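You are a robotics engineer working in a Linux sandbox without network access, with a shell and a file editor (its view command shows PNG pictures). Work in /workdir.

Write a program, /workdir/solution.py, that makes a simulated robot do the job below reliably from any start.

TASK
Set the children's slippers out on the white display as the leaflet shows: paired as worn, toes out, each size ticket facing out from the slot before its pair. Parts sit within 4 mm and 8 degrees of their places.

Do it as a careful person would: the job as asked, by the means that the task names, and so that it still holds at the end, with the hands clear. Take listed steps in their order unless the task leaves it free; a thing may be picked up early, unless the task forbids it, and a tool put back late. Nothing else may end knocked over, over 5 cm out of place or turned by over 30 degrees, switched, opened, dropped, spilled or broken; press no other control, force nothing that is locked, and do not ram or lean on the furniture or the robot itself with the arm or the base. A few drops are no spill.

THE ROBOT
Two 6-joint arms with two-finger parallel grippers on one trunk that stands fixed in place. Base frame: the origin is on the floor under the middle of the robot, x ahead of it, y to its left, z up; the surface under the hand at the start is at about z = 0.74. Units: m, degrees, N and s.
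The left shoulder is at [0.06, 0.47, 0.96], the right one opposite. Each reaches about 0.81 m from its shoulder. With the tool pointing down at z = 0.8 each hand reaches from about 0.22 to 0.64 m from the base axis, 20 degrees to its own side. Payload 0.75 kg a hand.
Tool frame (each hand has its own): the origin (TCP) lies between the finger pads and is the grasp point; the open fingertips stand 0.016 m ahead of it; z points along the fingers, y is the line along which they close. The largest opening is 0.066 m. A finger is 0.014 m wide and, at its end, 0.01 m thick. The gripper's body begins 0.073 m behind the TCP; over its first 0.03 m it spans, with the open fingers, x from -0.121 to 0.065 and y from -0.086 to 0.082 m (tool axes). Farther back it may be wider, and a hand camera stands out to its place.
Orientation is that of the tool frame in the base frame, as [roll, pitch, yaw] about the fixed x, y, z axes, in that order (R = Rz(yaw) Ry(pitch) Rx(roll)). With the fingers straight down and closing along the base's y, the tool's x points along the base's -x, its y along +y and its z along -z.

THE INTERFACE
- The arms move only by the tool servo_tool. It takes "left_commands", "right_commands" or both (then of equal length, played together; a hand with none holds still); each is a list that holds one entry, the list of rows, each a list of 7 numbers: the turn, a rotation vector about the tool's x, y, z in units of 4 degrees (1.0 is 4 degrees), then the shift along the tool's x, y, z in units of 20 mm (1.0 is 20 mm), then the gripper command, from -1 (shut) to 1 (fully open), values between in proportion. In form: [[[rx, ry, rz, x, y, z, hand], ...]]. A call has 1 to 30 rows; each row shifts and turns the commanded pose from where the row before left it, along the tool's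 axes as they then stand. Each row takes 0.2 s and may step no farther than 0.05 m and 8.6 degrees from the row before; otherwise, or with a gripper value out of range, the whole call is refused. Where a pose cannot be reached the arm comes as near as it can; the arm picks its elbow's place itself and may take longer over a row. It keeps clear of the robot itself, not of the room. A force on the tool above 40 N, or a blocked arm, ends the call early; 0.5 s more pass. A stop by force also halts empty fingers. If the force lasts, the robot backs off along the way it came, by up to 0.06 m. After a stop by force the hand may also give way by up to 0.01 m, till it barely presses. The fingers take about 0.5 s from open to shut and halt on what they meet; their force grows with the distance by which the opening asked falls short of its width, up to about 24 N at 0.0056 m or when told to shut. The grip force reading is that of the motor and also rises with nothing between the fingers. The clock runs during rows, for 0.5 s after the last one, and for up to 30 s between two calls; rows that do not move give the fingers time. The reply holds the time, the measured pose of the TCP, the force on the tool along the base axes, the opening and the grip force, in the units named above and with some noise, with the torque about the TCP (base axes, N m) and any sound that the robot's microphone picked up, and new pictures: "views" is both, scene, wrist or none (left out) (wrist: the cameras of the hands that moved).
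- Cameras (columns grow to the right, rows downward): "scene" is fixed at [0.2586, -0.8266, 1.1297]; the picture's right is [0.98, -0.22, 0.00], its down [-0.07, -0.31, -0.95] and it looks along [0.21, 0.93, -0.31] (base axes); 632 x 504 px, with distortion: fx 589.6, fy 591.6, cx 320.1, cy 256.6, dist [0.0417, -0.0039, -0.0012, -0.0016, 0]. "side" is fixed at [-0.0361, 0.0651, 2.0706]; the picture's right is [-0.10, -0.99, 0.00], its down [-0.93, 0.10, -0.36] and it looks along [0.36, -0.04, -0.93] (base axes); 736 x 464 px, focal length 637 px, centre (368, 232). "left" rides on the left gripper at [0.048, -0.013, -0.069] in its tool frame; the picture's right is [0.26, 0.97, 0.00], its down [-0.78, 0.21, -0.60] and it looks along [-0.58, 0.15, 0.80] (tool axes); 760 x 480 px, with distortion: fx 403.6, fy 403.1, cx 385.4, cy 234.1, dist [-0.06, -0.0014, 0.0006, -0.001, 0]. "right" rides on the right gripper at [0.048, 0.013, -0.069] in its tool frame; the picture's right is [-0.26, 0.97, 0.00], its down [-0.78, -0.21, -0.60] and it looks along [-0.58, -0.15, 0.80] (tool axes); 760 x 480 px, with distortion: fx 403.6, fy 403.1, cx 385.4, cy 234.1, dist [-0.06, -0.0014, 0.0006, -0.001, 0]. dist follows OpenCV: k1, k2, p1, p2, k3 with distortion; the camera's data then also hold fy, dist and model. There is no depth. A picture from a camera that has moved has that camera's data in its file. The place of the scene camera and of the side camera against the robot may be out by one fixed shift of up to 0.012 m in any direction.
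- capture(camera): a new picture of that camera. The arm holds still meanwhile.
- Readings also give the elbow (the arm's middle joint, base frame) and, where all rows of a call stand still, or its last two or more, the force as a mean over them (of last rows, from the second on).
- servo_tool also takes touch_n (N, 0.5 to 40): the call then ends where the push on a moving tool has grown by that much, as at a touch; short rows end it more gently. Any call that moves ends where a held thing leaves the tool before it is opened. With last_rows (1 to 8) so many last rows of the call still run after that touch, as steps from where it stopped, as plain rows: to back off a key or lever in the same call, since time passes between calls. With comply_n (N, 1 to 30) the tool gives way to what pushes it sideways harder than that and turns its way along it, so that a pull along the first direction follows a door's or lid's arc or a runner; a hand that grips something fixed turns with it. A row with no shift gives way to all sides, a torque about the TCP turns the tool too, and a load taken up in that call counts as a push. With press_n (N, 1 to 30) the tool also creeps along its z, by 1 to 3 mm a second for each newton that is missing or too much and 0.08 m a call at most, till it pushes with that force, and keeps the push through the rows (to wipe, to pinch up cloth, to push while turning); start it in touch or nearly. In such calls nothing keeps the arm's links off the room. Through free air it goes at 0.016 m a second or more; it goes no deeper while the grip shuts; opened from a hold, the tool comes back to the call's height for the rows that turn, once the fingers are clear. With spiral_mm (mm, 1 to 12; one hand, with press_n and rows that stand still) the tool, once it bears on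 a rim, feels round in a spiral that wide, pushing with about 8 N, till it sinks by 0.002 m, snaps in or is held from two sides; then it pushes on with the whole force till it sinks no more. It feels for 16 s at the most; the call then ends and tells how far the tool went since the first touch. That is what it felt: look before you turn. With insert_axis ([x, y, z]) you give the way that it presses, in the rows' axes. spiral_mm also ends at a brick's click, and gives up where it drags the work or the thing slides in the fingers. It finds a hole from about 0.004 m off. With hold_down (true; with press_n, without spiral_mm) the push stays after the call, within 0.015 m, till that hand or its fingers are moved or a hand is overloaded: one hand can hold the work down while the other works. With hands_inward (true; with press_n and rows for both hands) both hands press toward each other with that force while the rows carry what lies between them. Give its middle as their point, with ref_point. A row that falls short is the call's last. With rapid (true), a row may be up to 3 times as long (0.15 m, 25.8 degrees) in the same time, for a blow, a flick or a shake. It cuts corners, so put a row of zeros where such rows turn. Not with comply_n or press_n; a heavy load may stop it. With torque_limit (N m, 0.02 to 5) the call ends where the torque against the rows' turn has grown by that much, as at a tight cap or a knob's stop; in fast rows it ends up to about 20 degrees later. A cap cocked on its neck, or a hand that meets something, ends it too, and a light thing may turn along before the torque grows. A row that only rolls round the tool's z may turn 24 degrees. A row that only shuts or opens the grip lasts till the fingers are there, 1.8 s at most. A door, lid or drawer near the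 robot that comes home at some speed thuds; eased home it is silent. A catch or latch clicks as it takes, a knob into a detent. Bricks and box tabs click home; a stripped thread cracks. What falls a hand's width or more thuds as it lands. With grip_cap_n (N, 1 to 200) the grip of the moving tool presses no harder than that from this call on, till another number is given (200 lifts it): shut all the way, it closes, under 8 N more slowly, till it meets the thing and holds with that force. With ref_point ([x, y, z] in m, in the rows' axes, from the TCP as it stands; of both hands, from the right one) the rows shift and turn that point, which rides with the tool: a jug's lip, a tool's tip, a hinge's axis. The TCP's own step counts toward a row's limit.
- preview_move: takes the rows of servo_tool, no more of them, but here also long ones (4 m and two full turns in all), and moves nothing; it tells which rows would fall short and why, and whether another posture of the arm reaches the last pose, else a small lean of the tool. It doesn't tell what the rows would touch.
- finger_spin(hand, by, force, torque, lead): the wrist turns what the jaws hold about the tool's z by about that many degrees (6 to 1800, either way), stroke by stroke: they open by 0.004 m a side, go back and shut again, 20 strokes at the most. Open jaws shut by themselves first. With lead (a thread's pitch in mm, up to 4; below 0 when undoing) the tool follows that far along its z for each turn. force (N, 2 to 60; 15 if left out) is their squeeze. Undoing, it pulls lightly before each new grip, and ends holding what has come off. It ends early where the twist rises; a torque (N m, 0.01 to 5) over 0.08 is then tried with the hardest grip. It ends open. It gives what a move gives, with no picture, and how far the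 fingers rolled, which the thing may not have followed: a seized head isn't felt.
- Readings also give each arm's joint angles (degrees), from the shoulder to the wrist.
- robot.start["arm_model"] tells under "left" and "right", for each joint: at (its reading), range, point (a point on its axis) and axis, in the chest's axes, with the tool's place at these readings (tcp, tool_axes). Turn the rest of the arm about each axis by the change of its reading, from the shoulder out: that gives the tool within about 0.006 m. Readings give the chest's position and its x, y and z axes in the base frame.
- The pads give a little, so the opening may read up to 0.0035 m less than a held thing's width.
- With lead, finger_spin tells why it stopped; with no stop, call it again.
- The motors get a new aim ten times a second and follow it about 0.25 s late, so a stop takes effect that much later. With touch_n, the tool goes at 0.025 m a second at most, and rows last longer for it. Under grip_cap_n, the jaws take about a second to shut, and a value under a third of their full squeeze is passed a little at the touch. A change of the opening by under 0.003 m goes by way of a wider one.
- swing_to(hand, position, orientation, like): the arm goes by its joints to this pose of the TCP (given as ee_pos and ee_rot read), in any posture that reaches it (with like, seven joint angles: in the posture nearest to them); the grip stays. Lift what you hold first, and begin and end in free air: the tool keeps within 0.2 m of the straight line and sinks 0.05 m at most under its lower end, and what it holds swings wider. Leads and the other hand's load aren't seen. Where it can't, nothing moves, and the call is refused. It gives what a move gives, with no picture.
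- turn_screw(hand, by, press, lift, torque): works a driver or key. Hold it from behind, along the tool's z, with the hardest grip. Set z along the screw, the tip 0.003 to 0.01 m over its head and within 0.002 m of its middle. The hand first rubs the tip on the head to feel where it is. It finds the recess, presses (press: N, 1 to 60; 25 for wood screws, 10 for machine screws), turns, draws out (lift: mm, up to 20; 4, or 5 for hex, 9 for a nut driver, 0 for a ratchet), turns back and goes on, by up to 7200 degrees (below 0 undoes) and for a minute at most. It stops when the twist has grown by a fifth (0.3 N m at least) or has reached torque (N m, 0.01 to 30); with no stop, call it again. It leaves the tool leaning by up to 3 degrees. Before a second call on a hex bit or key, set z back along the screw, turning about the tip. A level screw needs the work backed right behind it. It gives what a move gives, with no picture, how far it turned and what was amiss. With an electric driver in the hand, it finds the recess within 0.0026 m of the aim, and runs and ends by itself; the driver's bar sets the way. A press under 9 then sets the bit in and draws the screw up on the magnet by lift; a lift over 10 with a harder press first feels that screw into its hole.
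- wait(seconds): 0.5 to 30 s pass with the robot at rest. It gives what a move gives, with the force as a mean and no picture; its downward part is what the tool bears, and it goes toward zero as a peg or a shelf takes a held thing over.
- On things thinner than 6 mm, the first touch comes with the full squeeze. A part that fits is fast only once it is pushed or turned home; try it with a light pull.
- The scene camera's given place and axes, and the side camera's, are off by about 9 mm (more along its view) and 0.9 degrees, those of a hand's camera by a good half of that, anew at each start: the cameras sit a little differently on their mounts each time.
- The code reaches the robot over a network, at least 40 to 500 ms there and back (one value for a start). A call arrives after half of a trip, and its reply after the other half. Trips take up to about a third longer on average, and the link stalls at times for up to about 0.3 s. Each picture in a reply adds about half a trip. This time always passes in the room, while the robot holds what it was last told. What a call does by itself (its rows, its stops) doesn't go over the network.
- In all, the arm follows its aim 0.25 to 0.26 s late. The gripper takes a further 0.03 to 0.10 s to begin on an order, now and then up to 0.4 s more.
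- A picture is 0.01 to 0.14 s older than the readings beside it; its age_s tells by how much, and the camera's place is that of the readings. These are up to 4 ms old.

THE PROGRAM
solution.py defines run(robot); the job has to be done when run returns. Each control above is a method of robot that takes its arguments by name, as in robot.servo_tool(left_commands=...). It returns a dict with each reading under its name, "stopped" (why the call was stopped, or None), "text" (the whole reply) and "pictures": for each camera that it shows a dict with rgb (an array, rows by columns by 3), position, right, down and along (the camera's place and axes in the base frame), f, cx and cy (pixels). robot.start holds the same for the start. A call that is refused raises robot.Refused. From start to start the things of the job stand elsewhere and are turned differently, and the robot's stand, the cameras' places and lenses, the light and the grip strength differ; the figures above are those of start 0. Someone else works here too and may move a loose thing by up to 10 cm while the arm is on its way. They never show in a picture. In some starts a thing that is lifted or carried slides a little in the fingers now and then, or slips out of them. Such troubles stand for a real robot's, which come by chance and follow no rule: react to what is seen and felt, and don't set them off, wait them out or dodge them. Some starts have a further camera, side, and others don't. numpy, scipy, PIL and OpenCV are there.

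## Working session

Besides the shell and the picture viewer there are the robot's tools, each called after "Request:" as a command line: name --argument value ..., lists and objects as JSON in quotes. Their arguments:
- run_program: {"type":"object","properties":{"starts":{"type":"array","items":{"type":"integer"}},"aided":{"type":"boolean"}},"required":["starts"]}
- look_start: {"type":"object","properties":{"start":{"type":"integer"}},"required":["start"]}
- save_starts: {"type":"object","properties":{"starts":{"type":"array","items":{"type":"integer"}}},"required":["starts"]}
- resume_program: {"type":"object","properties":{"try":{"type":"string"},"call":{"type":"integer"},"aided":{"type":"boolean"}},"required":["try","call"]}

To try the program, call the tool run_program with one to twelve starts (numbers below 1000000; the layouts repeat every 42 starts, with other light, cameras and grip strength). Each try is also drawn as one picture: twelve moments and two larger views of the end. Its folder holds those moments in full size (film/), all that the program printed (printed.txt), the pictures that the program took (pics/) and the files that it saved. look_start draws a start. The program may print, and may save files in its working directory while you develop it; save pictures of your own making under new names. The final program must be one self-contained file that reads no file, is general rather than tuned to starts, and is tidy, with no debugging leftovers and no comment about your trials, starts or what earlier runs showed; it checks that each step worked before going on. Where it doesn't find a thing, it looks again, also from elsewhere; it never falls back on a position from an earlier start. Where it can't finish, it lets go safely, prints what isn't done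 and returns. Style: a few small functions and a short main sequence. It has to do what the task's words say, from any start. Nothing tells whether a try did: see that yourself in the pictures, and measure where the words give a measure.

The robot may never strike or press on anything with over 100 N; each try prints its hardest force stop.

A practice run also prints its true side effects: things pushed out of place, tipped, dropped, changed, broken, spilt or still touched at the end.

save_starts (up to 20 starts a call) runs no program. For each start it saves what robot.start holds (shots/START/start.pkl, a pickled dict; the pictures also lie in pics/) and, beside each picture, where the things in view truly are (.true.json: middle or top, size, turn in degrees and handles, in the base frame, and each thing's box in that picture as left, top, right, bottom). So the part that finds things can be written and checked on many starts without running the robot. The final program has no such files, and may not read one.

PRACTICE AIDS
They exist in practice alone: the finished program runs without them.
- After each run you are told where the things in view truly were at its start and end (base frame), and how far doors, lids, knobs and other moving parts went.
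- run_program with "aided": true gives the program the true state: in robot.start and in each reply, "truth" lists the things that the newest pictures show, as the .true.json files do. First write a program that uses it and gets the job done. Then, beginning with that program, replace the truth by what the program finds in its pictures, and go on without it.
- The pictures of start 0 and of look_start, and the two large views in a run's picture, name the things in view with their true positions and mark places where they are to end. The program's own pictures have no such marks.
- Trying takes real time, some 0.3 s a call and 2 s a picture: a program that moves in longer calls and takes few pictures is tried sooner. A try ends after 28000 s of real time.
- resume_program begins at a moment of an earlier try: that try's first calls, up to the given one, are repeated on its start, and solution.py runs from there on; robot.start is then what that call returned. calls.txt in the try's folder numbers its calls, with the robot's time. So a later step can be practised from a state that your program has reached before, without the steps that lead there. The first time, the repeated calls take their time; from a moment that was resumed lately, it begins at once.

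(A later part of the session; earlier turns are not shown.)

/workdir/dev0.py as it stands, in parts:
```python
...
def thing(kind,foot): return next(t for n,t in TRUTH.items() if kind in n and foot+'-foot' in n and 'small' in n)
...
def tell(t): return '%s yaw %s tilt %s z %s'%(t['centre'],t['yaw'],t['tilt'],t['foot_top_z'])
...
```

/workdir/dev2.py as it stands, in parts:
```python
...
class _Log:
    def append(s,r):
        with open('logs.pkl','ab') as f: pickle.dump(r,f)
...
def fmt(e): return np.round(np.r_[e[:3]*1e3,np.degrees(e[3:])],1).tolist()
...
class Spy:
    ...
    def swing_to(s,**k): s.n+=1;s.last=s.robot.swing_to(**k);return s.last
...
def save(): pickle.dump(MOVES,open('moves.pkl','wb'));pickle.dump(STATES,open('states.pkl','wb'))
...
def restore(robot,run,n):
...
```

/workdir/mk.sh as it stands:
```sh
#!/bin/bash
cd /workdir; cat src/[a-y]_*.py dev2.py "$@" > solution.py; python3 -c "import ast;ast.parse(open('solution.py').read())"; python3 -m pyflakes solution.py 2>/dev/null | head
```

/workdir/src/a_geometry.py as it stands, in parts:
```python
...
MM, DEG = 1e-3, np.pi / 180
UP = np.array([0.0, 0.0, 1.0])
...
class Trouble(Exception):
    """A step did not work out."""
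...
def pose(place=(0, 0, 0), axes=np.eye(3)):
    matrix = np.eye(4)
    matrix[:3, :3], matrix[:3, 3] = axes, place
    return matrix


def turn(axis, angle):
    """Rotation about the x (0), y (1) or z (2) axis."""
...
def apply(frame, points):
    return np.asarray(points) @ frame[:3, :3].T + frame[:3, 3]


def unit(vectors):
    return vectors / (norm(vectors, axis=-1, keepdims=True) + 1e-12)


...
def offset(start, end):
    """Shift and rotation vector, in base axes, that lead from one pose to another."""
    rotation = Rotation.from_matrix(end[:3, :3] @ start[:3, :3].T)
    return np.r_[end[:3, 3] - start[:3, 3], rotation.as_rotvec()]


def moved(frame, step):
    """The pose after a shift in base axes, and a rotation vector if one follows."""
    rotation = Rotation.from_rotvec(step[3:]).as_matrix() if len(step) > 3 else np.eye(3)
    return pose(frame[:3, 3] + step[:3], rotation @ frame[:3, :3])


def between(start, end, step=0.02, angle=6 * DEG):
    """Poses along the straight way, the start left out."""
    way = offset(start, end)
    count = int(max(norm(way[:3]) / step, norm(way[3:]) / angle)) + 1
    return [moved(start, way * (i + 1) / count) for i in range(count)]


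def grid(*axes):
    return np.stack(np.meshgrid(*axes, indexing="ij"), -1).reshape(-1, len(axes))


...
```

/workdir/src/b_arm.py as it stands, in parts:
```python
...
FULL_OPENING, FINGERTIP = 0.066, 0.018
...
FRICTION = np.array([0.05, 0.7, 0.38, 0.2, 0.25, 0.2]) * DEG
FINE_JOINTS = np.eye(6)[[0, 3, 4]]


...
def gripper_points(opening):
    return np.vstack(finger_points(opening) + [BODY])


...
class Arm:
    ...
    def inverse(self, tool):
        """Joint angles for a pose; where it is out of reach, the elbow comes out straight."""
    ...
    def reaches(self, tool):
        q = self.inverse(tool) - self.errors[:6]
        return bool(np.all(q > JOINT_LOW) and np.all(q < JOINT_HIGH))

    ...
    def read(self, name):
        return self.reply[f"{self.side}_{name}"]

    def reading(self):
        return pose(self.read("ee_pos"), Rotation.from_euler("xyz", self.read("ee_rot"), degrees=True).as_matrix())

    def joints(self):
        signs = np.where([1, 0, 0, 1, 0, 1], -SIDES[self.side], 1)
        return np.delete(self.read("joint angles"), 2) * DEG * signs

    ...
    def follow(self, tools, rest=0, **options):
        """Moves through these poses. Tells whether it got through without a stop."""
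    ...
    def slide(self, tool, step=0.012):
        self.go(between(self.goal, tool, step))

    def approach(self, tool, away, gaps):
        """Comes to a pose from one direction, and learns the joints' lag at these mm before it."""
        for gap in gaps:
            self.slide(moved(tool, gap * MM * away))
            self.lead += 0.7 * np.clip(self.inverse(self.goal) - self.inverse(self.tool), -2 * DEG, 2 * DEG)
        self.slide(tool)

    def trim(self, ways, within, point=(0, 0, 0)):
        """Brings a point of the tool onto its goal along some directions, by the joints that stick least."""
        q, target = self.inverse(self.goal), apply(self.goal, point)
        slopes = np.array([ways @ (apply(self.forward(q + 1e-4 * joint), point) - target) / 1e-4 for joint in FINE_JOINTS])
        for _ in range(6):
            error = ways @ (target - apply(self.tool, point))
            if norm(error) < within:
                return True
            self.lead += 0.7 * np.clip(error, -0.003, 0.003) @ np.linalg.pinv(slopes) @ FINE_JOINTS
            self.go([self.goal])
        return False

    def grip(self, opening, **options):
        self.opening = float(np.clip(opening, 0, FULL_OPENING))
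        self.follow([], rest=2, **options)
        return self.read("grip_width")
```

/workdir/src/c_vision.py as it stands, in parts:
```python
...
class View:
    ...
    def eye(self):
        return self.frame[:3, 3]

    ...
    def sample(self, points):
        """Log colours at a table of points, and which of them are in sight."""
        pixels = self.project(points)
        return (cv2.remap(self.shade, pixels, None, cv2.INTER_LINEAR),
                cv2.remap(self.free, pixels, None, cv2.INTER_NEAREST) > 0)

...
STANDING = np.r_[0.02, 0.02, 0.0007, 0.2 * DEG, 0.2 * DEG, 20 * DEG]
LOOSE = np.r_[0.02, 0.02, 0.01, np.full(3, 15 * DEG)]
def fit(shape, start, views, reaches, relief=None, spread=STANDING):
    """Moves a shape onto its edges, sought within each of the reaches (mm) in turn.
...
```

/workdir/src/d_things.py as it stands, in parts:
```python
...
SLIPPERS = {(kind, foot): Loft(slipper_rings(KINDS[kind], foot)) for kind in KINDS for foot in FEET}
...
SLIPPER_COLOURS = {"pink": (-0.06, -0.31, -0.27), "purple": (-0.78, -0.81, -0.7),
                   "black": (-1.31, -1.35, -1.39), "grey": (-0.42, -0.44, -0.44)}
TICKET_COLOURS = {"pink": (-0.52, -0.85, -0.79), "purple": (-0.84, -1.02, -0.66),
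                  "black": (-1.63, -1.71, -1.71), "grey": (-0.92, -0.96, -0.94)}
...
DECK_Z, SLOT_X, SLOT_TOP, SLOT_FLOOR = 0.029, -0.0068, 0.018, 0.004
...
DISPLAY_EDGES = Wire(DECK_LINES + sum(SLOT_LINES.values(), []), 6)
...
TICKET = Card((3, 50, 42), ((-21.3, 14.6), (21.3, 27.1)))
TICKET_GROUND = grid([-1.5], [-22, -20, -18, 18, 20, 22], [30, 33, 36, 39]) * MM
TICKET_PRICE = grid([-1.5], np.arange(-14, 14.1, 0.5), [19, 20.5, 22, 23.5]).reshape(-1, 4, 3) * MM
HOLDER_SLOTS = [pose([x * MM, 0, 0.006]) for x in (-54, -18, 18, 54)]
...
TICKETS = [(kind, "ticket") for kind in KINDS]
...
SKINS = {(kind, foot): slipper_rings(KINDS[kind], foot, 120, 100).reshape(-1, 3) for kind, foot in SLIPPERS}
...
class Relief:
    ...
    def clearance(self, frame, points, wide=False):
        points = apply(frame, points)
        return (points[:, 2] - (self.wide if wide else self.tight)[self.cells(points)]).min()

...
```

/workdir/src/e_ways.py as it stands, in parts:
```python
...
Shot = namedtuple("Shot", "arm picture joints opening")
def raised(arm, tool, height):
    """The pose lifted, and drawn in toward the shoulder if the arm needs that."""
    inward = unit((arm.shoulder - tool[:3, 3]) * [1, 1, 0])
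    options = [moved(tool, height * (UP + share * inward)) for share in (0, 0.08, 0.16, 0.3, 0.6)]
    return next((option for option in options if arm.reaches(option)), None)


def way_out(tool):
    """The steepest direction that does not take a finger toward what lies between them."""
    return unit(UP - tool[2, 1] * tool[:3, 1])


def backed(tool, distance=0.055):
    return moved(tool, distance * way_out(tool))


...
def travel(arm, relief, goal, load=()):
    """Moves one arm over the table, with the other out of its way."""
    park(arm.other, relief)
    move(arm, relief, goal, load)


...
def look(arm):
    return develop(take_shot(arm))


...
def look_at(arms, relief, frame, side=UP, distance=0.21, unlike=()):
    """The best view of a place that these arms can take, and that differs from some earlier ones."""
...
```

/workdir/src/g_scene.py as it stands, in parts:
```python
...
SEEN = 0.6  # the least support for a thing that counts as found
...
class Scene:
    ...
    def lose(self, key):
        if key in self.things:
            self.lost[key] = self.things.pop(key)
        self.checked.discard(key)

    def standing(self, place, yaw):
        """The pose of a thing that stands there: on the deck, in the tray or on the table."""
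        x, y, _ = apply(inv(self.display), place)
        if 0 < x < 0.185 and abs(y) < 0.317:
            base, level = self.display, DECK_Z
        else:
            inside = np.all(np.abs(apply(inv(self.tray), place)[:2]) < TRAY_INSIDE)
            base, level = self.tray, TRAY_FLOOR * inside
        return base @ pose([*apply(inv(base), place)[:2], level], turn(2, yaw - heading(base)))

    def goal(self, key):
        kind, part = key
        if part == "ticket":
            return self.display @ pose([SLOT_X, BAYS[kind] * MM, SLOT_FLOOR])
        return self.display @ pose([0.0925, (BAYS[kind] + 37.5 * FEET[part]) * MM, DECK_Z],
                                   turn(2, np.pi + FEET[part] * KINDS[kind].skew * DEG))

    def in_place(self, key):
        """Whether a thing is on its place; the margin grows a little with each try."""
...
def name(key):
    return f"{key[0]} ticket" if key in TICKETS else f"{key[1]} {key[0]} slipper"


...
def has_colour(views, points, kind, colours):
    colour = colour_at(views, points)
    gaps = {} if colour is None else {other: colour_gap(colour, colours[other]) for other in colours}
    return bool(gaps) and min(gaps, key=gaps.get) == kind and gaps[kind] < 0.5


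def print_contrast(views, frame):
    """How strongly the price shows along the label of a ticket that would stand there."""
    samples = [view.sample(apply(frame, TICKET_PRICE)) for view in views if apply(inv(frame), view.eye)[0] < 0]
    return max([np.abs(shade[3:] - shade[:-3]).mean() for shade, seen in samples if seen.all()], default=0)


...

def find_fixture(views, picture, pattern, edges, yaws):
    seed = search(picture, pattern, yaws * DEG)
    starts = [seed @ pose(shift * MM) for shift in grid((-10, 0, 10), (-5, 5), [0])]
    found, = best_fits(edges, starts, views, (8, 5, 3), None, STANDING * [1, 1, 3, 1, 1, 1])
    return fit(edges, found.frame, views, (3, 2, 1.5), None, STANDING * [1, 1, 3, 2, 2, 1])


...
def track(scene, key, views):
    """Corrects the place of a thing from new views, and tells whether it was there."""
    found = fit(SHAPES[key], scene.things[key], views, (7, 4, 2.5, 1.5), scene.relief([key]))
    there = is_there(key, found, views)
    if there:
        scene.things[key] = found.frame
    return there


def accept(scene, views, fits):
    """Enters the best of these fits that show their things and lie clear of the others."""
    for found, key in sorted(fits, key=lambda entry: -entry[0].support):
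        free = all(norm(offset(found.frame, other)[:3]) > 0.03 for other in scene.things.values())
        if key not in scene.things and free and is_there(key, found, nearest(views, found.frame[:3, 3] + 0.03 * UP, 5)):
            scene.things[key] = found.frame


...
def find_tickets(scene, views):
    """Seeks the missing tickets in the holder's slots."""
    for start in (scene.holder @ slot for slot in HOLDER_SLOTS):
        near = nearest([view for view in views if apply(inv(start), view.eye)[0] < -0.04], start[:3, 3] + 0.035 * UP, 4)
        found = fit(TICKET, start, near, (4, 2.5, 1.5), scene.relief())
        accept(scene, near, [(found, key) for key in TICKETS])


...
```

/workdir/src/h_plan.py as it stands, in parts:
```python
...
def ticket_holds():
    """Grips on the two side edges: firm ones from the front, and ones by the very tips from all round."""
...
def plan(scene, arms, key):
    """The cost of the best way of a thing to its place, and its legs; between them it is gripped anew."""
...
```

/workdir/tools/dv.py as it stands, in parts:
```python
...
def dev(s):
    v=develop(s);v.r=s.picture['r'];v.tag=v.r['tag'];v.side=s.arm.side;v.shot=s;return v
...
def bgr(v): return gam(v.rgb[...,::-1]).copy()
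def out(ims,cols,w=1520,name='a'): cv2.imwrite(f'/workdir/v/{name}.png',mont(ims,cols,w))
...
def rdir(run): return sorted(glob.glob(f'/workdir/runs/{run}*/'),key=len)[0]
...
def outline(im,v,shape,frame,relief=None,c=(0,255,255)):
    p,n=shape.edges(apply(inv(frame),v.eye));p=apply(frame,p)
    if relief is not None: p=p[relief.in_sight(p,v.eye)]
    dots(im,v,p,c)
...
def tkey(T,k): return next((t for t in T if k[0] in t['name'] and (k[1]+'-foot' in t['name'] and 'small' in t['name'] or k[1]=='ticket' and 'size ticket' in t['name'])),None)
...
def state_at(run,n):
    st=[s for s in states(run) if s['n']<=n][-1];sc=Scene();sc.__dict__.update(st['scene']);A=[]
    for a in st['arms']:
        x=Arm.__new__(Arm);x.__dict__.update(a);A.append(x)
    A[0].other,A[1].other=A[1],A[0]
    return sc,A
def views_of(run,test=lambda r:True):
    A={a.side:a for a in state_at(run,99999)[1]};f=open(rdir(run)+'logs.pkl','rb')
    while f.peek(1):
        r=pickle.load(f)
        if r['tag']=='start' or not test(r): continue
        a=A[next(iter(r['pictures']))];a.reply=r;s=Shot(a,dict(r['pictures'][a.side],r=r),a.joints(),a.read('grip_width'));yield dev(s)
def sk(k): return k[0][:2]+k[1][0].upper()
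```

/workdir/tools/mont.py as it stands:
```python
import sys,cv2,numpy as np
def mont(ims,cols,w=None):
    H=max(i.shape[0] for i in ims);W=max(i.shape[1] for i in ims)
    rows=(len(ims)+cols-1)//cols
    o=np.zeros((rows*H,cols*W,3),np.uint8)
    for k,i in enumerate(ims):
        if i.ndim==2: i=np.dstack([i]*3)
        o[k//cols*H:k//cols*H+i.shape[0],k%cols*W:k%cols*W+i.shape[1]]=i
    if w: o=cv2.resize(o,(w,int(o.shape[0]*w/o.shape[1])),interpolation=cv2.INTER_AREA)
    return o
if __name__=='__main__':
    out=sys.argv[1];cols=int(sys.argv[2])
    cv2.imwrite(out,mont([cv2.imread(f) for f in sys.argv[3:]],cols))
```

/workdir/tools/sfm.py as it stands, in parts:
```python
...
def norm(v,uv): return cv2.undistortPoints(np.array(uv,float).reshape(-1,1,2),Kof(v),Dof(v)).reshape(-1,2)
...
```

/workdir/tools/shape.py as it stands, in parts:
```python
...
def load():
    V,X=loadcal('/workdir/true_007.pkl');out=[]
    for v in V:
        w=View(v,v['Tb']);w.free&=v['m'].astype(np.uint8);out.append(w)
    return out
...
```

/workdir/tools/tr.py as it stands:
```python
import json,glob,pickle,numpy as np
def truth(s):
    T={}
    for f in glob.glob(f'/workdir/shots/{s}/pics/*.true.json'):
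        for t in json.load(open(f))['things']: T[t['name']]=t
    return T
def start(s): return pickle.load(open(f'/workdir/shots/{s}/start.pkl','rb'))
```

```bash
cd /workdir; cat > src/i_moves.py <<'E'


# ---------------------------------------------------------------- moving things

def inspect(scene, arms, key):
    """Looks at a thing from close by and corrects its place."""
    frame, relief = scene.things[key], scene.relief()
    views = [look_at(arms, relief, frame, *([(-1, 0, 1), 0.17] if key in TICKETS else []))]
    if key in SLIPPERS and scene.in_place(key):
        views.append(look_at(arms, relief, frame, unlike=views))
    if not track(scene, key, views):
        scene.lose(key)
        raise Trouble(f"the {name(key)} is not where it was")
    scene.checked.add(key)


def take(scene, key, leg):
    """Closes the fingers on a thing."""
    arm, hold = leg.arm, leg.hold
    tool = scene.things[key] @ hold.frame
    arm.opening = min(hold.width + 0.011, FULL_OPENING)
    travel(arm, scene.relief(), backed(tool))
    scene.disturb(scene.things[key])
    if not arm.approach(tool, way_out(tool), (32, 15), touch_n=TOUCH):
        raise Trouble(f"the fingers met something at the {name(key)}")
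    arm.trim(tool[:3, 1:2].T if key in SLIPPERS else np.eye(3)[:2], 0.001)
    width = arm.grip(0, grip_cap_n=20)
    arm.load, arm.held = key, inv(hold.frame @ pose(apply(inv(tool), arm.tool[:3, 3]) * [1, 0, 1]))
    if abs(width - hold.width) > 0.008:
        raise Trouble(f"the {name(key)} is not well in the fingers")


def bring_over(scene, arm, place, height):
    """Carries the load to above a place, and gives the direction from which it is to come down."""
    tool = place @ inv(arm.held)
    over = raised(arm, tool, height)
    if over is None:
        raise Trouble(f"the {arm.side} arm does not reach over that place")
    travel(arm, scene.relief([arm.load]), over, [apply(arm.held, SKINS[arm.load][::7])])
    return unit(over[:3, 3] - tool[:3, 3])


def release(scene, arm, place):
    arm.grip(arm.read("grip_width") + 0.009)
    scene.things[arm.load], arm.load = place, None
    scene.disturb(place)
    arm.slide(backed(arm.goal))


def put_slipper(scene, arm, place):
    away = bring_over(scene, arm, place, 0.045)
    arm.approach(moved(place @ inv(arm.held), 0.006 * UP), away, (22, 8))
    arm.trim(np.eye(3)[:2], 0.001)
    arm.follow([moved(arm.goal, -(arm.tool @ arm.held - place)[2, 3] * UP)], touch_n=TOUCH)
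    release(scene, arm, place)


def gauge_ticket(arm):
    """Sees how the ticket sits in the fingers."""
    view = look(arm)
    found = fit(TICKET, view.tool @ arm.held, [view], (5, 3, 1.5, 1), None, LOOSE)
    if found.support < 0.5:
        raise Trouble(f"the {name(arm.load)} does not show in the fingers")
    arm.held = inv(view.tool) @ found.frame


def lean_ticket(scene, arm, place):
    bring_over(scene, arm, moved(place, np.array([-0.005, 0, 0])), 0.045)
    gauge_ticket(arm)
    arm.approach(moved(place @ inv(arm.held), np.array([0, 0, 0.004])), unit(np.array([-0.2, 0, 1])), (22, 8))
    arm.trim(np.eye(3)[:1], 0.0007, arm.held[:3, 3])
    arm.follow([moved(arm.goal, -((arm.tool @ arm.held - place)[2, 3] + 0.001) * UP)], touch_n=TOUCH)
    release(scene, arm, place)


def slot_ticket(scene, arm, place):
    bring_over(scene, arm, place, 0.05)
    gauge_ticket(arm)
    raise SystemExit


def carry(scene, key, leg):
    take(scene, key, leg)
    final = norm(offset(leg.place, scene.goal(key))) < 1e-6
    scene.tries[key] += final
    (put_slipper if key in SLIPPERS else slot_ticket if final else lean_ticket)(scene, leg.arm, leg.place)


def let_go(scene, arm):
    """Sets down what the fingers still hold, and takes the hand clear."""
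    if arm.load is not None:
        key, arm.load = arm.load, None
        if arm.grip(0) > 0.02:
            drop = scene.relief([key]).clearance(arm.tool, np.vstack([apply(arm.held, SKINS[key]), gripper_points(arm.read("grip_width"))]))
            arm.follow(between(arm.goal, moved(arm.goal, -max(drop, 0) * UP), 0.008), touch_n=TOUCH)
            arm.grip(arm.read("grip_width") + 0.009)
        scene.things[key] = arm.tool @ arm.held
        scene.lose(key)
    if scene.relief().clearance(arm.tool, gripper_points(arm.opening), wide=True) < 0.07:
        clear = backed(arm.goal) if arm.reaches(backed(arm.goal)) else raised(arm, arm.goal, 0.07)
        arm.follow(between(arm.goal, arm.goal if clear is None else clear, 0.012))
E
python3 - <<'E'
p='/workdir/src/b_arm.py';s=open(p).read()
a=s.index('    def approach');b=s.index('    def trim')
s=s[:a]+'''    def approach(self, tool, away, gaps, **options):
        """Comes to a pose from one direction, and learns the joints' lag at these mm before it."""
        for gap in gaps:
            self.slide(moved(tool, gap * MM * away))
            self.lead += 0.7 * np.clip(self.inverse(self.goal) - self.inverse(self.tool), -2 * DEG, 2 * DEG)
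        return self.follow(between(self.goal, tool, 0.012), **options)

'''+s[b:]
s=s.replace("FINE_JOINTS = np.eye(6)[[0, 3, 4]]","FINE_JOINTS = np.eye(6)[[0, 3, 4]]\nTOUCH = 18  # N; more than the joints' friction shows")
open(p,'w').write(s)
p='/workdir/src/g_scene.py';s=open(p).read()
s=s.replace('''    def standing(self''','''    def disturb(self, frame):
        """Notes that the things round a pose may have been touched."""
        self.checked = {key for key in self.checked if norm(offset(frame, self.things[key])[:3]) > 0.1}

    def standing(self''')
a=s.index('def print_contrast');b=s.index('def find_fixture')
s=s[:a]+'''def shows_print(views, frame):
    """Whether the size is printed where it would be on a ticket that stands there; None if no view can tell."""
    samples = [view.sample(apply(frame, TICKET_SIZE)) for view in views if unit(apply(inv(frame), view.eye))[0] < -0.2]
    contrasts = [np.abs(shade[3:] - shade[:-3]).mean() for shade, seen in samples if seen.all()]
    return bool(max(contrasts) > 0.06) if contrasts else None


def is_there(key, found, views, least=SEEN):
    """Whether a fit shows this thing: by its outline, and by a slipper's colour or a ticket's print."""
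    if key in TICKETS:
        return found.support > least and shows_print(views, found.frame) is not False
    vamp = apply(found.frame, SLIPPERS[key].points[22:34, 3:11].reshape(-1, 3))
    return found.support > least and has_colour(views, vamp, key[0], SLIPPER_COLOURS)


'''+s[b:]
s=s.replace('''    there = is_there(key, found, views)
''','''    near = norm(offset(found.frame, scene.things[key])[:3]) < 0.005
    there = is_there(key, found, views, SEEN - 0.12 * near)
''')
s=s.replace('''        accept(scene, near, [(found, key) for key in TICKETS])''','''        ground = apply(found.frame, TICKET_GROUND)
        accept(scene, near, [(found, key) for key in TICKETS if has_colour(near, ground, key[0], TICKET_COLOURS)])''')
open(p,'w').write(s)
p='/workdir/src/d_things.py';s=open(p).read()
s=s.replace('''TICKET_PRICE = grid([-1.5], np.arange(-14, 14.1, 0.5), [19, 20.5, 22, 23.5])''','''TICKET_SIZE = grid([-1.5], np.arange(-14, 14.1, 0.5), [31, 33, 35, 37])''')
open(p,'w').write(s)
E
cat > /tmp/a.py <<'E'
exec(open('/workdir/tools/dv.py').read())
def pc(v,f):
    sh,seen=v.sample(apply(f,TICKET_SIZE));return round(float(np.abs(sh[3:]-sh[:-3]).mean()),2) if seen.all() else None
FL=pose([0,0,.042],turn(0,np.pi))
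for run in ['022_start0','022_start17','022_start21','022_start36']:
    for v in views_of(run,lambda r:r['tag'] in('inspect','gauge_ticket') and r['key'] in TICKETS):
        sc,A=state_at(run,v.r['n']-1);k=v.r['key']
        if k not in sc.things: continue
        if v.tag=='inspect': f=fit(TICKET,sc.things[k],[v],(7,4,2.5,1.5),sc.relief([k]))
        else:
            f=max((fit(TICKET,v.tool@inv(h.frame),[v],(5,3,1.5,1),None,LOOSE) for h in ticket_holds()[:12]),key=lambda f:f.support)
        print(run,v.r['n'],v.tag,sk(k),'%.2f'%f.support,pc(v,f.frame),pc(v,f.frame@FL))
E
python3 /tmp/a.py
```

```text
022_start0 375 inspect puT 0.81 0.14 0.01
022_start0 386 gauge_ticket puT 0.86 0.17 0.01
022_start0 555 inspect grT 0.85 0.3 0.01
022_start0 568 gauge_ticket grT 0.89 0.36 0.01
022_start0 737 inspect piT 0.78 0.45 0.01
022_start0 748 gauge_ticket piT 0.93 0.56 0.01
022_start0 757 inspect piT 0.57 0.1 0.27
022_start0 904 inspect blT 0.86 0.35 0.01
022_start0 916 gauge_ticket blT 0.86 0.45 0.01
022_start17 413 inspect puT 0.92 0.19 0.01
022_start17 422 gauge_ticket puT 0.93 0.21 0.01
022_start17 639 inspect grT 0.80 0.33 0.01
022_start17 649 gauge_ticket grT 0.77 0.33 0.01
022_start17 786 inspect piT 0.80 0.42 0.01
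022_start17 794 gauge_ticket piT 0.92 0.55 0.01
022_start17 803 inspect piT 0.48 0.01 0.18
022_start17 946 inspect blT 0.92 0.46 0.01
022_start17 959 gauge_ticket blT 0.92 0.53 0.01
022_start21 520 inspect puT 0.83 0.14 0.01
022_start21 528 gauge_ticket puT 0.87 0.2 0.01
022_start21 537 inspect puT 0.51 0.03 0.23
022_start21 755 inspect grT 0.87 0.34 0.01
022_start21 763 gauge_ticket grT 0.86 0.37 0.01
022_start21 929 inspect piT 0.81 0.42 0.01
022_start21 937 gauge_ticket piT 0.86 0.54 0.01
022_start21 946 inspect piT 0.51 0.07 0.3
022_start21 1173 inspect blT 0.91 0.35 0.01
022_start21 1182 gauge_ticket blT 0.91 0.5 0.01
022_start21 1191 inspect blT 0.52 0.12 0.33
022_start36 498 inspect puT 0.90 0.18 0.01
022_start36 508 gauge_ticket puT 0.91 0.22 0.01
022_start36 517 inspect puT 0.47 0.01 0.14
022_start36 714 inspect grT 0.83 0.31 0.01
022_start36 722 gauge_ticket grT 0.83 0.3 0.01
022_start36 913 inspect piT 0.81 0.46 0.01
022_start36 921 gauge_ticket piT 0.79 0.54 0.01
022_start36 930 inspect piT 0.59 0.05 0.32
022_start36 1118 inspect blT 0.80 0.45 0.01
022_start36 1126 gauge_ticket blT 0.89 0.52 0.02
```

```bash
cd /workdir; sed -i 's/max(contrasts) > 0.06/max(contrasts) > 0.08/' src/g_scene.py; cat > x1.py <<'E'

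def resync(arm):
    aim=arm.aim
    arm.reply=arm.robot.swing_to(hand=arm.side,position=aim[:3,3].tolist(),orientation=Rotation.from_matrix(aim[:3,:3]).as_euler('xyz',degrees=True).tolist(),like=list(arm.read('joint angles')))
def rel(arm,mouth): return fmt(offset(mouth,arm.tool@arm.held))
def trial(scene,arm,place,dx,dy,mode):
    mouth=place@pose([0,0,SLOT_TOP-SLOT_FLOOR])
    bring_over(scene,arm,mouth,0.03);h=arm.held;gauge_ticket(arm)
    print('TRIAL',dx,dy,mode,'held change',fmt(offset(arm.tool@h,arm.tool@arm.held)))
    arm.approach(moved(mouth@inv(arm.held),np.array([dx,dy,4])*MM),UP,(16,7))
    ok=arm.trim(np.eye(3)[:2],0.0005,arm.held[:3,3]);v=look(arm)
    print('  hover',ok,rel(arm,mouth),'n',arm.robot.n)
    if mode=='plain':
        arm.follow(between(arm.goal,moved(arm.goal,-0.011*UP),0.003),touch_n=8)
        print('  plain',rel(arm,mouth),arm.read('ft_force'),arm.reply['stopped'])
    if (arm.tool@arm.held)[2,3]>mouth[2,3]-0.004:
        before=arm.reading();t=arm.reply['time_s']
        arm.follow([],rest=3,press_n=5,spiral_mm=5,insert_axis=(-arm.aim[2,:3]).tolist())
        print('  spiral',rel(arm,mouth),arm.read('ft_force'),'%.1fs'%(arm.reply['time_s']-t),arm.reply['stopped'],'|',arm.reply['text'][:420].replace('\n',' / ') if 1 else '')
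        if not arm.reply['stopped']:
            d=offset(before,arm.reading());arm.aim=moved(arm.aim,d);arm.goal=arm.tool
    h=arm.held
    try: gauge_ticket(arm)
    except Trouble: print('  not gauged')
    print('  after',rel(arm,mouth),'slip',fmt(offset(arm.tool@h,arm.tool@arm.held)))
    arm.slide(moved(arm.goal,0.04*UP));e=offset(arm.goal,arm.tool);t=arm.reply['time_s'];resync(arm)
    print('  up',fmt(e),'resync',fmt(offset(arm.goal,arm.tool)),'%.1fs'%(arm.reply['time_s']-t))
def run(robot):
    spy,scene,arms=restore(robot,'022',0)
    try:
        key=('grey','ticket');CTX['key']=key
        _,legs=plan(scene,arms,key);inspect(scene,[legs[0].arm],key);take(scene,key,legs[0])
        for dx,dy,mode in [(0,0,'plain'),(0,0,'plain'),(0,0,'spiral'),(2,0,'spiral'),(-2,0,'spiral'),(0,2,'spiral'),(0,-2,'spiral'),(2,2,'plain'),(-2,-2,'plain')]:
            trial(scene,legs[0].arm,legs[0].place,dx,dy,mode)
    except Exception: traceback.print_exc()
    finally: save()
E
./mk.sh x1.py
```

```text
(no output)
```

Request:
resume_program --try "022_start0" --call 372 --aided true

```text
start 0: the program ran to its end; ended at 1039 s after 138 calls; force stops 0; side effects: kids ticket grey is still touched; picture: runs/023_start0/film.png
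truly, at the start (base frame, m): small right-foot pink mule middle [0.387, 0.242, 0.765], turned -95.0 degrees; small left-foot pink mule middle [0.388, -0.049, 0.765], turned 96.0 degrees; pink size ticket middle [0.597, -0.337, 0.767], turned -90.0 degrees; small right-foot purple rabbit slipper middle [0.388, -0.242, 0.768], turned 85.0 degrees; small left-foot purple rabbit slipper middle [0.387, 0.049, 0.768], turned -86.0 degrees; purple size ticket middle [0.525, -0.338, 0.767], turned -90.0 degrees; small right-foot black cat slipper middle [0.388, -0.146, 0.769], turned -93.0 degrees; small left-foot black cat slipper middle [0.387, 0.339, 0.77], turned 94.0 degrees; black size ticket middle [0.633, -0.337, 0.767], turned -90.0 degrees; small right-foot grey bear slipper middle [0.387, 0.146, 0.773], turned 88.0 degrees; small left-foot grey bear slipper middle [0.388, -0.339, 0.773], turned -88.0 degrees; grey size ticket middle [0.561, -0.338, 0.767], turned -90.0 degrees; long carton tray middle [0.387, 0.0, 0.753], turned -90.0 degrees; ticket holder middle [0.579, -0.338, 0.75], turned -90.0 degrees
truly, at the end (base frame, m): small right-foot pink mule middle [0.605, 0.348, 0.791], turned -96.0 degrees; small left-foot pink mule middle [0.604, 0.277, 0.791], turned -84.0 degrees; pink size ticket middle [0.594, -0.337, 0.767], turned -89.0 degrees; small right-foot purple rabbit slipper middle [0.606, 0.191, 0.794], turned -93.0 degrees; small left-foot purple rabbit slipper middle [0.607, 0.123, 0.794], turned -90.0 degrees; purple size ticket middle [0.523, -0.338, 0.767], turned -89.0 degrees; small right-foot black cat slipper middle [0.606, 0.031, 0.795], turned -95.0 degrees; small left-foot black cat slipper middle [0.605, -0.042, 0.796],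 turned -87.0 degrees; black size ticket middle [0.63, -0.337, 0.767], turned -89.0 degrees; small right-foot grey bear slipper middle [0.605, -0.125, 0.799], turned -93.0 degrees; small left-foot grey bear slipper middle [0.607, -0.198, 0.799], turned -87.0 degrees; grey size ticket middle [0.499, -0.163, 0.818], turned -90.0 degrees; ticket holder middle [0.577, -0.338, 0.75], turned -89.0 degrees; long carton tray middle [0.388, 0.0, 0.753], turned -90.0 degrees; red-dot baby slipper middle [0.36, 0.475, 0.756], turned -87.0 degrees; pink gift box right front ear middle [0.312, 0.633, 0.741], turned to -0.0 degrees (shut 90.0, open 0.0)
truly, parts that move: pink gift box right front ear turns from 90 (shut) to 0 (open) degrees: -0 at the start, -0 to -0 on the way, -0 at the end; pink gift box right inner wall turns from 90 (shut) to 0 (open) degrees: 0 at the start, 0 to 0 on the way, 0 at the end; pink gift box right wall top turns from 90 (shut) to 0 (open) degrees: 0 at the start, 0 to 0 on the way, 0 at the end; pink gift box right back ear turns from 90 (shut) to 0 (open) degrees: 0 at the start, 0 to 0 on the way, 0 at the end; pink gift box right outer wall turns from 90 (shut) to 0 (open) degrees: 0 at the start, 0 to 0 on the way, 0 at the end; pink gift box right lid wing turns from 90 (shut) to 0 (open) degrees: 0 at the start, 0 to 0 on the way, 0 at the end
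, -0.4, -3.5, -1.2, 9.0, -1.3]
  hover True [0.2, 1.6, 4.1, 0.1, -0.3, 0.1] n 460
  spiral [-4.7, 1.7, -24.1, 0.1, -0.5, -0.0] [2.6, 1.8, -0.8] 10.5s stopped in row 3 (right hand): it sank and bears again, or is held from two sides; the commanded pose is now the measured one | time_s: 969.8 / left_ee_pos: [0.2878, 0.5423, 1.0318] / left_ee_rot: [179.1, 1.9, 177.4] / left_ft_force: [-0.3, 0.0, -0.4] / left_mean force: [0.0, -0.08, 0.0] / left_moment: [-0.01, -0.01, -0.01] / left_grip_width: 0.066 / left_grasp_force: 0.1 / left_joint angles: [-17.4, -23.9, 0.0, 119.1, -0.2, 82.7, -20.0] / left_elbow: [-0.0049, 0.4513, 1.2573] / right_ee_pos: [0.4942, -0.1639, 0.7824] / right_ee_rot: [-179.7, 21.2, -177.3] / right_f
  after [-4.0, 3.0, -20.4, 4.1, -5.8, 1.2] slip [0.7, 1.3, 3.7, 3.9, -5.3, 1.2]
  up [1.8, 3.2, 6.8, 0.4, -0.4, 0.5] resync [2.2, 2.9, 7.3, 0.6, -0.5, -0.0] 1.1s
TRIAL 0 -2 spiral held change [-1.8, -1.2, -3.3, -3.3, 6.7, -0.7]
  hover True [0.4, -2.1, 3.3, -0.1, -0.2, -0.1] n 475
  spiral [5.9, -0.1, -19.8, -0.2, -0.9, 0.3] [0.1, 0.5, 2.7] 14.7s stopped in row 3 (right hand): it sank and bears again, or is held from two sides; the commanded pose is now the measured one | time_s: 999.8 / left_ee_pos: [0.2878, 0.5423, 1.0318] / left_ee_rot: [179.1, 1.9, 177.4] / left_ft_force: [0.0, 0.3, -0.5] / left_mean force: [-0.01, -0.04, 0.02] / left_moment: [-0.01, 0.02, 0.0] / left_grip_width: 0.066 / left_grasp_force: 0.0 / left_joint angles: [-17.4, -23.9, 0.0, 119.1, -0.2, 82.7, -20.0] / left_elbow: [-0.0049, 0.4513, 1.2573] / right_ee_pos: [0.5041, -0.1653, 0.7862] / right_ee_rot: [-178.5, 22.9, -177.1] / right_ft
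  after [2.2, 0.1, -20.4, 0.4, 5.8, 1.9] slip [-3.7, 0.3, -0.6, 0.6, 6.7, 1.6]
  up [0.6, 0.3, 9.6, 0.6, -0.4, -0.4] resync [1.3, 1.1, 10.7, 0.5, -0.5, -0.0] 1.1s
TRIAL 2 2 plain held change [3.8, -0.4, 0.7, -1.0, -6.1, -2.4]
  hover True [1.7, 1.9, 2.2, 0.0, -0.3, 0.1] n 490
  plain [3.1, 3.9, -6.1, 0.3, -0.5, 0.2] [1.3, 0.4, 3.3] None
  after [3.0, 3.8, -5.9, 0.4, -0.9, 0.5] slip [-0.1, -0.0, 0.2, 0.1, -0.4, 0.3]
  up [-1.4, -0.2, -2.3, -0.1, -0.2, 0.2] resync [-1.2, -0.0, -1.8, -0.1, -0.2, 0.2] 1.1s
TRIAL -2 -2 plain held change [0.1, 0.1, 0.1, -0.1, -0.4, -0.1]
  hover False [-3.0, -3.2, 0.3, -0.0, 0.3, -0.2] n 506
  plain [0.2, -1.1, -5.9, 0.4, -0.5, -0.1] [-1.1, -0.9, 5.8] None
  after [0.1, -1.1, -5.9, 0.6, -0.5, 0.0] slip [-0.1, 0.1, 0.1, 0.2, 0.0, 0.1]
  up [0.3, 0.1, -0.6, 0.1, -0.1, 0.1] resync [0.4, 0.2, -0.2, 0.2, -0.1, 0.1] 1.0s
```

```bash
cd /workdir; cut -c1-200 runs/023_start0/printed.txt; cat runs/023_start0/notes.txt
```

```text
TRIAL 0 0 plain held change [2.5, -0.9, -0.7, -1.7, -2.7, -2.7]
  hover False [0.0, 1.0, 2.1, -0.0, -0.2, 0.0] n 393
  plain [1.4, -0.8, -5.9, 0.2, 0.1, -0.7] [2.0, -0.1, -2.3] stopped in row 4 (right hand): the force on the tool changed by as much as was asked; the commanded pose now lies on the row's line, as far 
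  after [0.5, -0.3, -3.0, 1.4, -2.9, 1.1] slip [-0.8, 0.5, 2.9, 1.2, -3.1, 1.8]
  up [-0.1, 4.0, 10.5, 0.0, -0.6, 0.5] resync [2.9, 3.7, 11.2, 0.8, -0.9, 0.1] 1.1s
TRIAL 0 0 plain held change [0.1, 0.2, -1.1, 0.8, 2.6, -0.2]
  hover True [-0.4, 0.1, 3.9, -0.1, -0.1, 0.1] n 403
  plain [-0.5, -0.7, -7.9, 0.0, -0.1, -0.0] [1.9, 0.5, 3.1] None
  after [2.9, -1.6, -5.5, -3.5, -10.7, -1.4] slip [3.4, -1.0, 2.4, -3.5, -10.6, -1.4]
  up [-1.6, -0.5, -3.0, -0.4, 0.4, 0.1] resync [-1.3, -0.2, -2.1, -0.3, 0.4, 0.2] 1.1s
TRIAL 0 0 spiral held change [-0.6, 1.1, -3.4, 2.7, 4.4, 0.8]
  hover False [-1.3, 1.2, 2.3, 0.1, 0.0, 0.1] n 419
  spiral [-1.0, 0.2, -15.0, -0.6, -0.1, -0.1] [-5.1, -6.4, 7.3] 19.6s None | time_s: 885.2 / left_ee_pos: [0.2878, 0.5423, 1.0318] / left_ee_rot: [179.1, 1.9, 177.5] / left_ft_force: [-1.1, -0.1, 0.4]
  after [-5.9, 2.5, -15.7, 6.2, 12.3, 4.0] slip [-4.8, 2.3, -0.7, 6.8, 12.5, 4.0]
  up [-6.7, 11.5, -1.5, 0.6, 0.6, 1.6] resync [-0.1, 2.5, 0.2, 0.2, 0.3, 0.2] 1.1s
TRIAL 2 0 spiral held change [3.7, -2.3, -1.7, -4.8, -3.8, -2.9]
  hover False [0.3, -5.1, 1.3, -0.7, 0.8, -0.5] n 435
  spiral [0.4, -0.0, -18.2, -1.0, 0.2, 0.6] [0.2, 0.4, 3.2] 12.6s stopped in row 3 (right hand): it sank and bears again, or is held from two sides; the commanded pose is now the measured one | time_s
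  after [0.5, -1.1, -17.5, -4.0, -0.0, -3.2] slip [0.0, -1.1, 0.7, -3.0, -0.3, -3.8]
  up [2.7, 1.7, 6.1, 0.4, -0.4, 0.0] resync [3.9, 2.1, 8.2, 0.7, -0.8, -0.2] 1.0s
TRIAL -2 0 spiral held change [1.9, 0.3, 3.1, 0.9, -8.6, 1.6]
  hover True [-1.7, 0.2, 0.6, 0.3, -0.4, -0.2] n 449
  spiral [3.4, 0.4, -16.8, 0.2, -0.6, -0.5] [-5.5, -1.5, 13.0] 19.9s None | time_s: 948.5 / left_ee_pos: [0.2878, 0.5423, 1.0318] / left_ee_rot: [179.1, 1.9, 177.4] / left_ft_force: [-1.2, -0.1, 0.5] 
  after [7.3, 1.1, -17.6, 2.2, -3.9, 1.3] slip [3.9, 0.7, -0.9, 1.9, -3.3, 1.8]
  up [-0.5, -0.6, -8.3, 0.1, -0.1, -0.4] resync [-1.2, -1.1, -3.7, -0.0, -0.0, -0.5] 1.1s
TRIAL 0 2 spiral held change [-1.7, -0.4, -3.5, -1.2, 9.0, -1.3]
  hover True [0.2, 1.6, 4.1, 0.1, -0.3, 0.1] n 460
  spiral [-4.7, 1.7, -24.1, 0.1, -0.5, -0.0] [2.6, 1.8, -0.8] 10.5s stopped in row 3 (right hand): it sank and bears again, or is held from two sides; the commanded pose is now the measured one | time
  after [-4.0, 3.0, -20.4, 4.1, -5.8, 1.2] slip [0.7, 1.3, 3.7, 3.9, -5.3, 1.2]
  up [1.8, 3.2, 6.8, 0.4, -0.4, 0.5] resync [2.2, 2.9, 7.3, 0.6, -0.5, -0.0] 1.1s
TRIAL 0 -2 spiral held change [-1.8, -1.2, -3.3, -3.3, 6.7, -0.7]
  hover True [0.4, -2.1, 3.3, -0.1, -0.2, -0.1] n 475
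  spiral [5.9, -0.1, -19.8, -0.2, -0.9, 0.3] [0.1, 0.5, 2.7] 14.7s stopped in row 3 (right hand): it sank and bears again, or is held from two sides; the commanded pose is now the measured one | time_
  after [2.2, 0.1, -20.4, 0.4, 5.8, 1.9] slip [-3.7, 0.3, -0.6, 0.6, 6.7, 1.6]
  up [0.6, 0.3, 9.6, 0.6, -0.4, -0.4] resync [1.3, 1.1, 10.7, 0.5, -0.5, -0.0] 1.1s
TRIAL 2 2 plain held change [3.8, -0.4, 0.7, -1.0, -6.1, -2.4]
  hover True [1.7, 1.9, 2.2, 0.0, -0.3, 0.1] n 490
  plain [3.1, 3.9, -6.1, 0.3, -0.5, 0.2] [1.3, 0.4, 3.3] None
  after [3.0, 3.8, -5.9, 0.4, -0.9, 0.5] slip [-0.1, -0.0, 0.2, 0.1, -0.4, 0.3]
  up [-1.4, -0.2, -2.3, -0.1, -0.2, 0.2] resync [-1.2, -0.0, -1.8, -0.1, -0.2, 0.2] 1.1s
TRIAL -2 -2 plain held change [0.1, 0.1, 0.1, -0.1, -0.4, -0.1]
  hover False [-3.0, -3.2, 0.3, -0.0, 0.3, -0.2] n 506
  plain [0.2, -1.1, -5.9, 0.4, -0.5, -0.1] [-1.1, -0.9, 5.8] None
  after [0.1, -1.1, -5.9, 0.6, -0.5, 0.0] slip [-0.1, 0.1, 0.1, 0.2, 0.0, 0.1]
  up [0.3, 0.1, -0.6, 0.1, -0.1, 0.1] resync [0.4, 0.2, -0.2, 0.2, -0.1, 0.1] 1.0s
372 803 restored /workdir/runs/022_start0/ 372 gap 0.90
375 811   seen grT change [-1.9, -0.0, -0.3, 0.0, -0.0, 0.7]
```

```bash
cd /workdir; cat >> tools/dv.py <<'E'
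def rviews(run,test=lambda r:True,base=None):
    src=base or open(rdir(run)+'from.txt').read().strip('/').split('/')[-1]
    A={a.side:a for a in state_at(src,99999)[1]};f=open(rdir(run)+'logs.pkl','rb')
    while f.peek(1):
        r=pickle.load(f)
        if r['tag']=='start' or not test(r): continue
        a=A[next(iter(r['pictures']))];a.reply=r;s=Shot(a,dict(r['pictures'][a.side],r=r),a.joints(),a.read('grip_width'));yield dev(s)
E
cat > /tmp/a.py <<'E'
exec(open('/workdir/tools/dv.py').read())
sc,A=state_at('022_start0',372)
ims=[]
for v in rviews('023_start0'):
    t=tkey(v.r['truth'],('grey','ticket'))
    f=fit(DISPLAY_EDGES,sc.display,[v],(5,3,1.5),None,STANDING)
    print(v.r['n'],v.tag,t and (t['centre'],t['yaw'],t.get('tilt')),[ (t['centre']) for t in v.r['truth'] if 'grey bear' in t['name']][:1])
    im=bgr(v);outline(im,v,DISPLAY_EDGES,sc.display);cv2.putText(im,str(v.r['n']),(10,30),0,1,(0,0,255),2)
    if v.r['n'] in(393,395,403,405,419,421,490,492,506,508): ims.append(im[:300,100:660])
out(ims,3,name='t23a')
E
python3 /tmp/a.py
```

```text
375 inspect ([0.561, -0.338, 0.767], -90.0, 0) [[0.605, -0.125, 0.799]]
383 gauge_ticket ([0.505, -0.158, 0.813], -91.0, 0) [[0.605, -0.125, 0.799]]
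393 trial ([0.505, -0.161, 0.78], -89.0, 3) [[0.605, -0.125, 0.799]]
395 gauge_ticket ([0.507, -0.163, 0.774], -89.0, 4) [[0.605, -0.125, 0.799]]
399 gauge_ticket ([0.507, -0.159, 0.806], -90.0, 4) [[0.605, -0.125, 0.799]]
403 trial ([0.506, -0.161, 0.782], -90.0, 2) [[0.605, -0.125, 0.799]]
405 gauge_ticket ([0.506, -0.162, 0.77], -90.0, 2) [[0.605, -0.125, 0.799]]
409 gauge_ticket ([0.507, -0.162, 0.807], -89.0, 10) [[0.605, -0.125, 0.799]]
419 trial ([0.505, -0.162, 0.781], -90.0, 5) [[0.605, -0.125, 0.799]]
421 gauge_ticket ([0.507, -0.161, 0.765], -90.0, 1) [[0.605, -0.125, 0.799]]
425 gauge_ticket ([0.507, -0.161, 0.811], -95.0, 14) [[0.605, -0.125, 0.799]]
435 trial ([0.506, -0.166, 0.785], -92.0, 8) [[0.605, -0.125, 0.799]]
437 gauge_ticket ([0.505, -0.161, 0.766], -90.0, 5) [[0.605, -0.125, 0.799]]
441 gauge_ticket ([0.506, -0.16, 0.813], -87.0, 5) [[0.605, -0.125, 0.799]]
449 trial ([0.504, -0.161, 0.781], -89.0, 4) [[0.605, -0.125, 0.799]]
451 gauge_ticket ([0.508, -0.161, 0.765], -90.0, 6) [[0.605, -0.125, 0.799]]
455 gauge_ticket ([0.504, -0.162, 0.813], -92.0, 8) [[0.605, -0.125, 0.799]]
460 trial ([0.5, -0.16, 0.789], -90.0, 2) [[0.605, -0.125, 0.799]]
462 gauge_ticket ([0.495, -0.16, 0.761], -90.0, 1) [[0.605, -0.125, 0.799]]
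466 gauge_ticket ([0.501, -0.163, 0.811], -91.0, 6) [[0.605, -0.125, 0.799]]
475 trial ([0.5, -0.164, 0.788], -91.0, 2) [[0.605, -0.125, 0.799]]
477 gauge_ticket ([0.506, -0.162, 0.765], -90.0, 2) [[0.605, -0.125, 0.799]]
481 gauge_ticket ([0.501, -0.162, 0.814], -92.0, 8) [[0.605, -0.125, 0.799]]
490 trial ([0.501, -0.16, 0.787], -90.0, 2) [[0.605, -0.125, 0.799]]
492 gauge_ticket ([0.503, -0.158, 0.779], -90.0, 3) [[0.605, -0.125, 0.799]]
496 gauge_ticket ([0.499, -0.162, 0.816], -90.0, 1) [[0.605, -0.125, 0.799]]
506 trial ([0.498, -0.164, 0.786], -90.0, 1) [[0.605, -0.125, 0.799]]
508 gauge_ticket ([0.5, -0.163, 0.779], -90.0, 2) [[0.605, -0.125, 0.799]]
```

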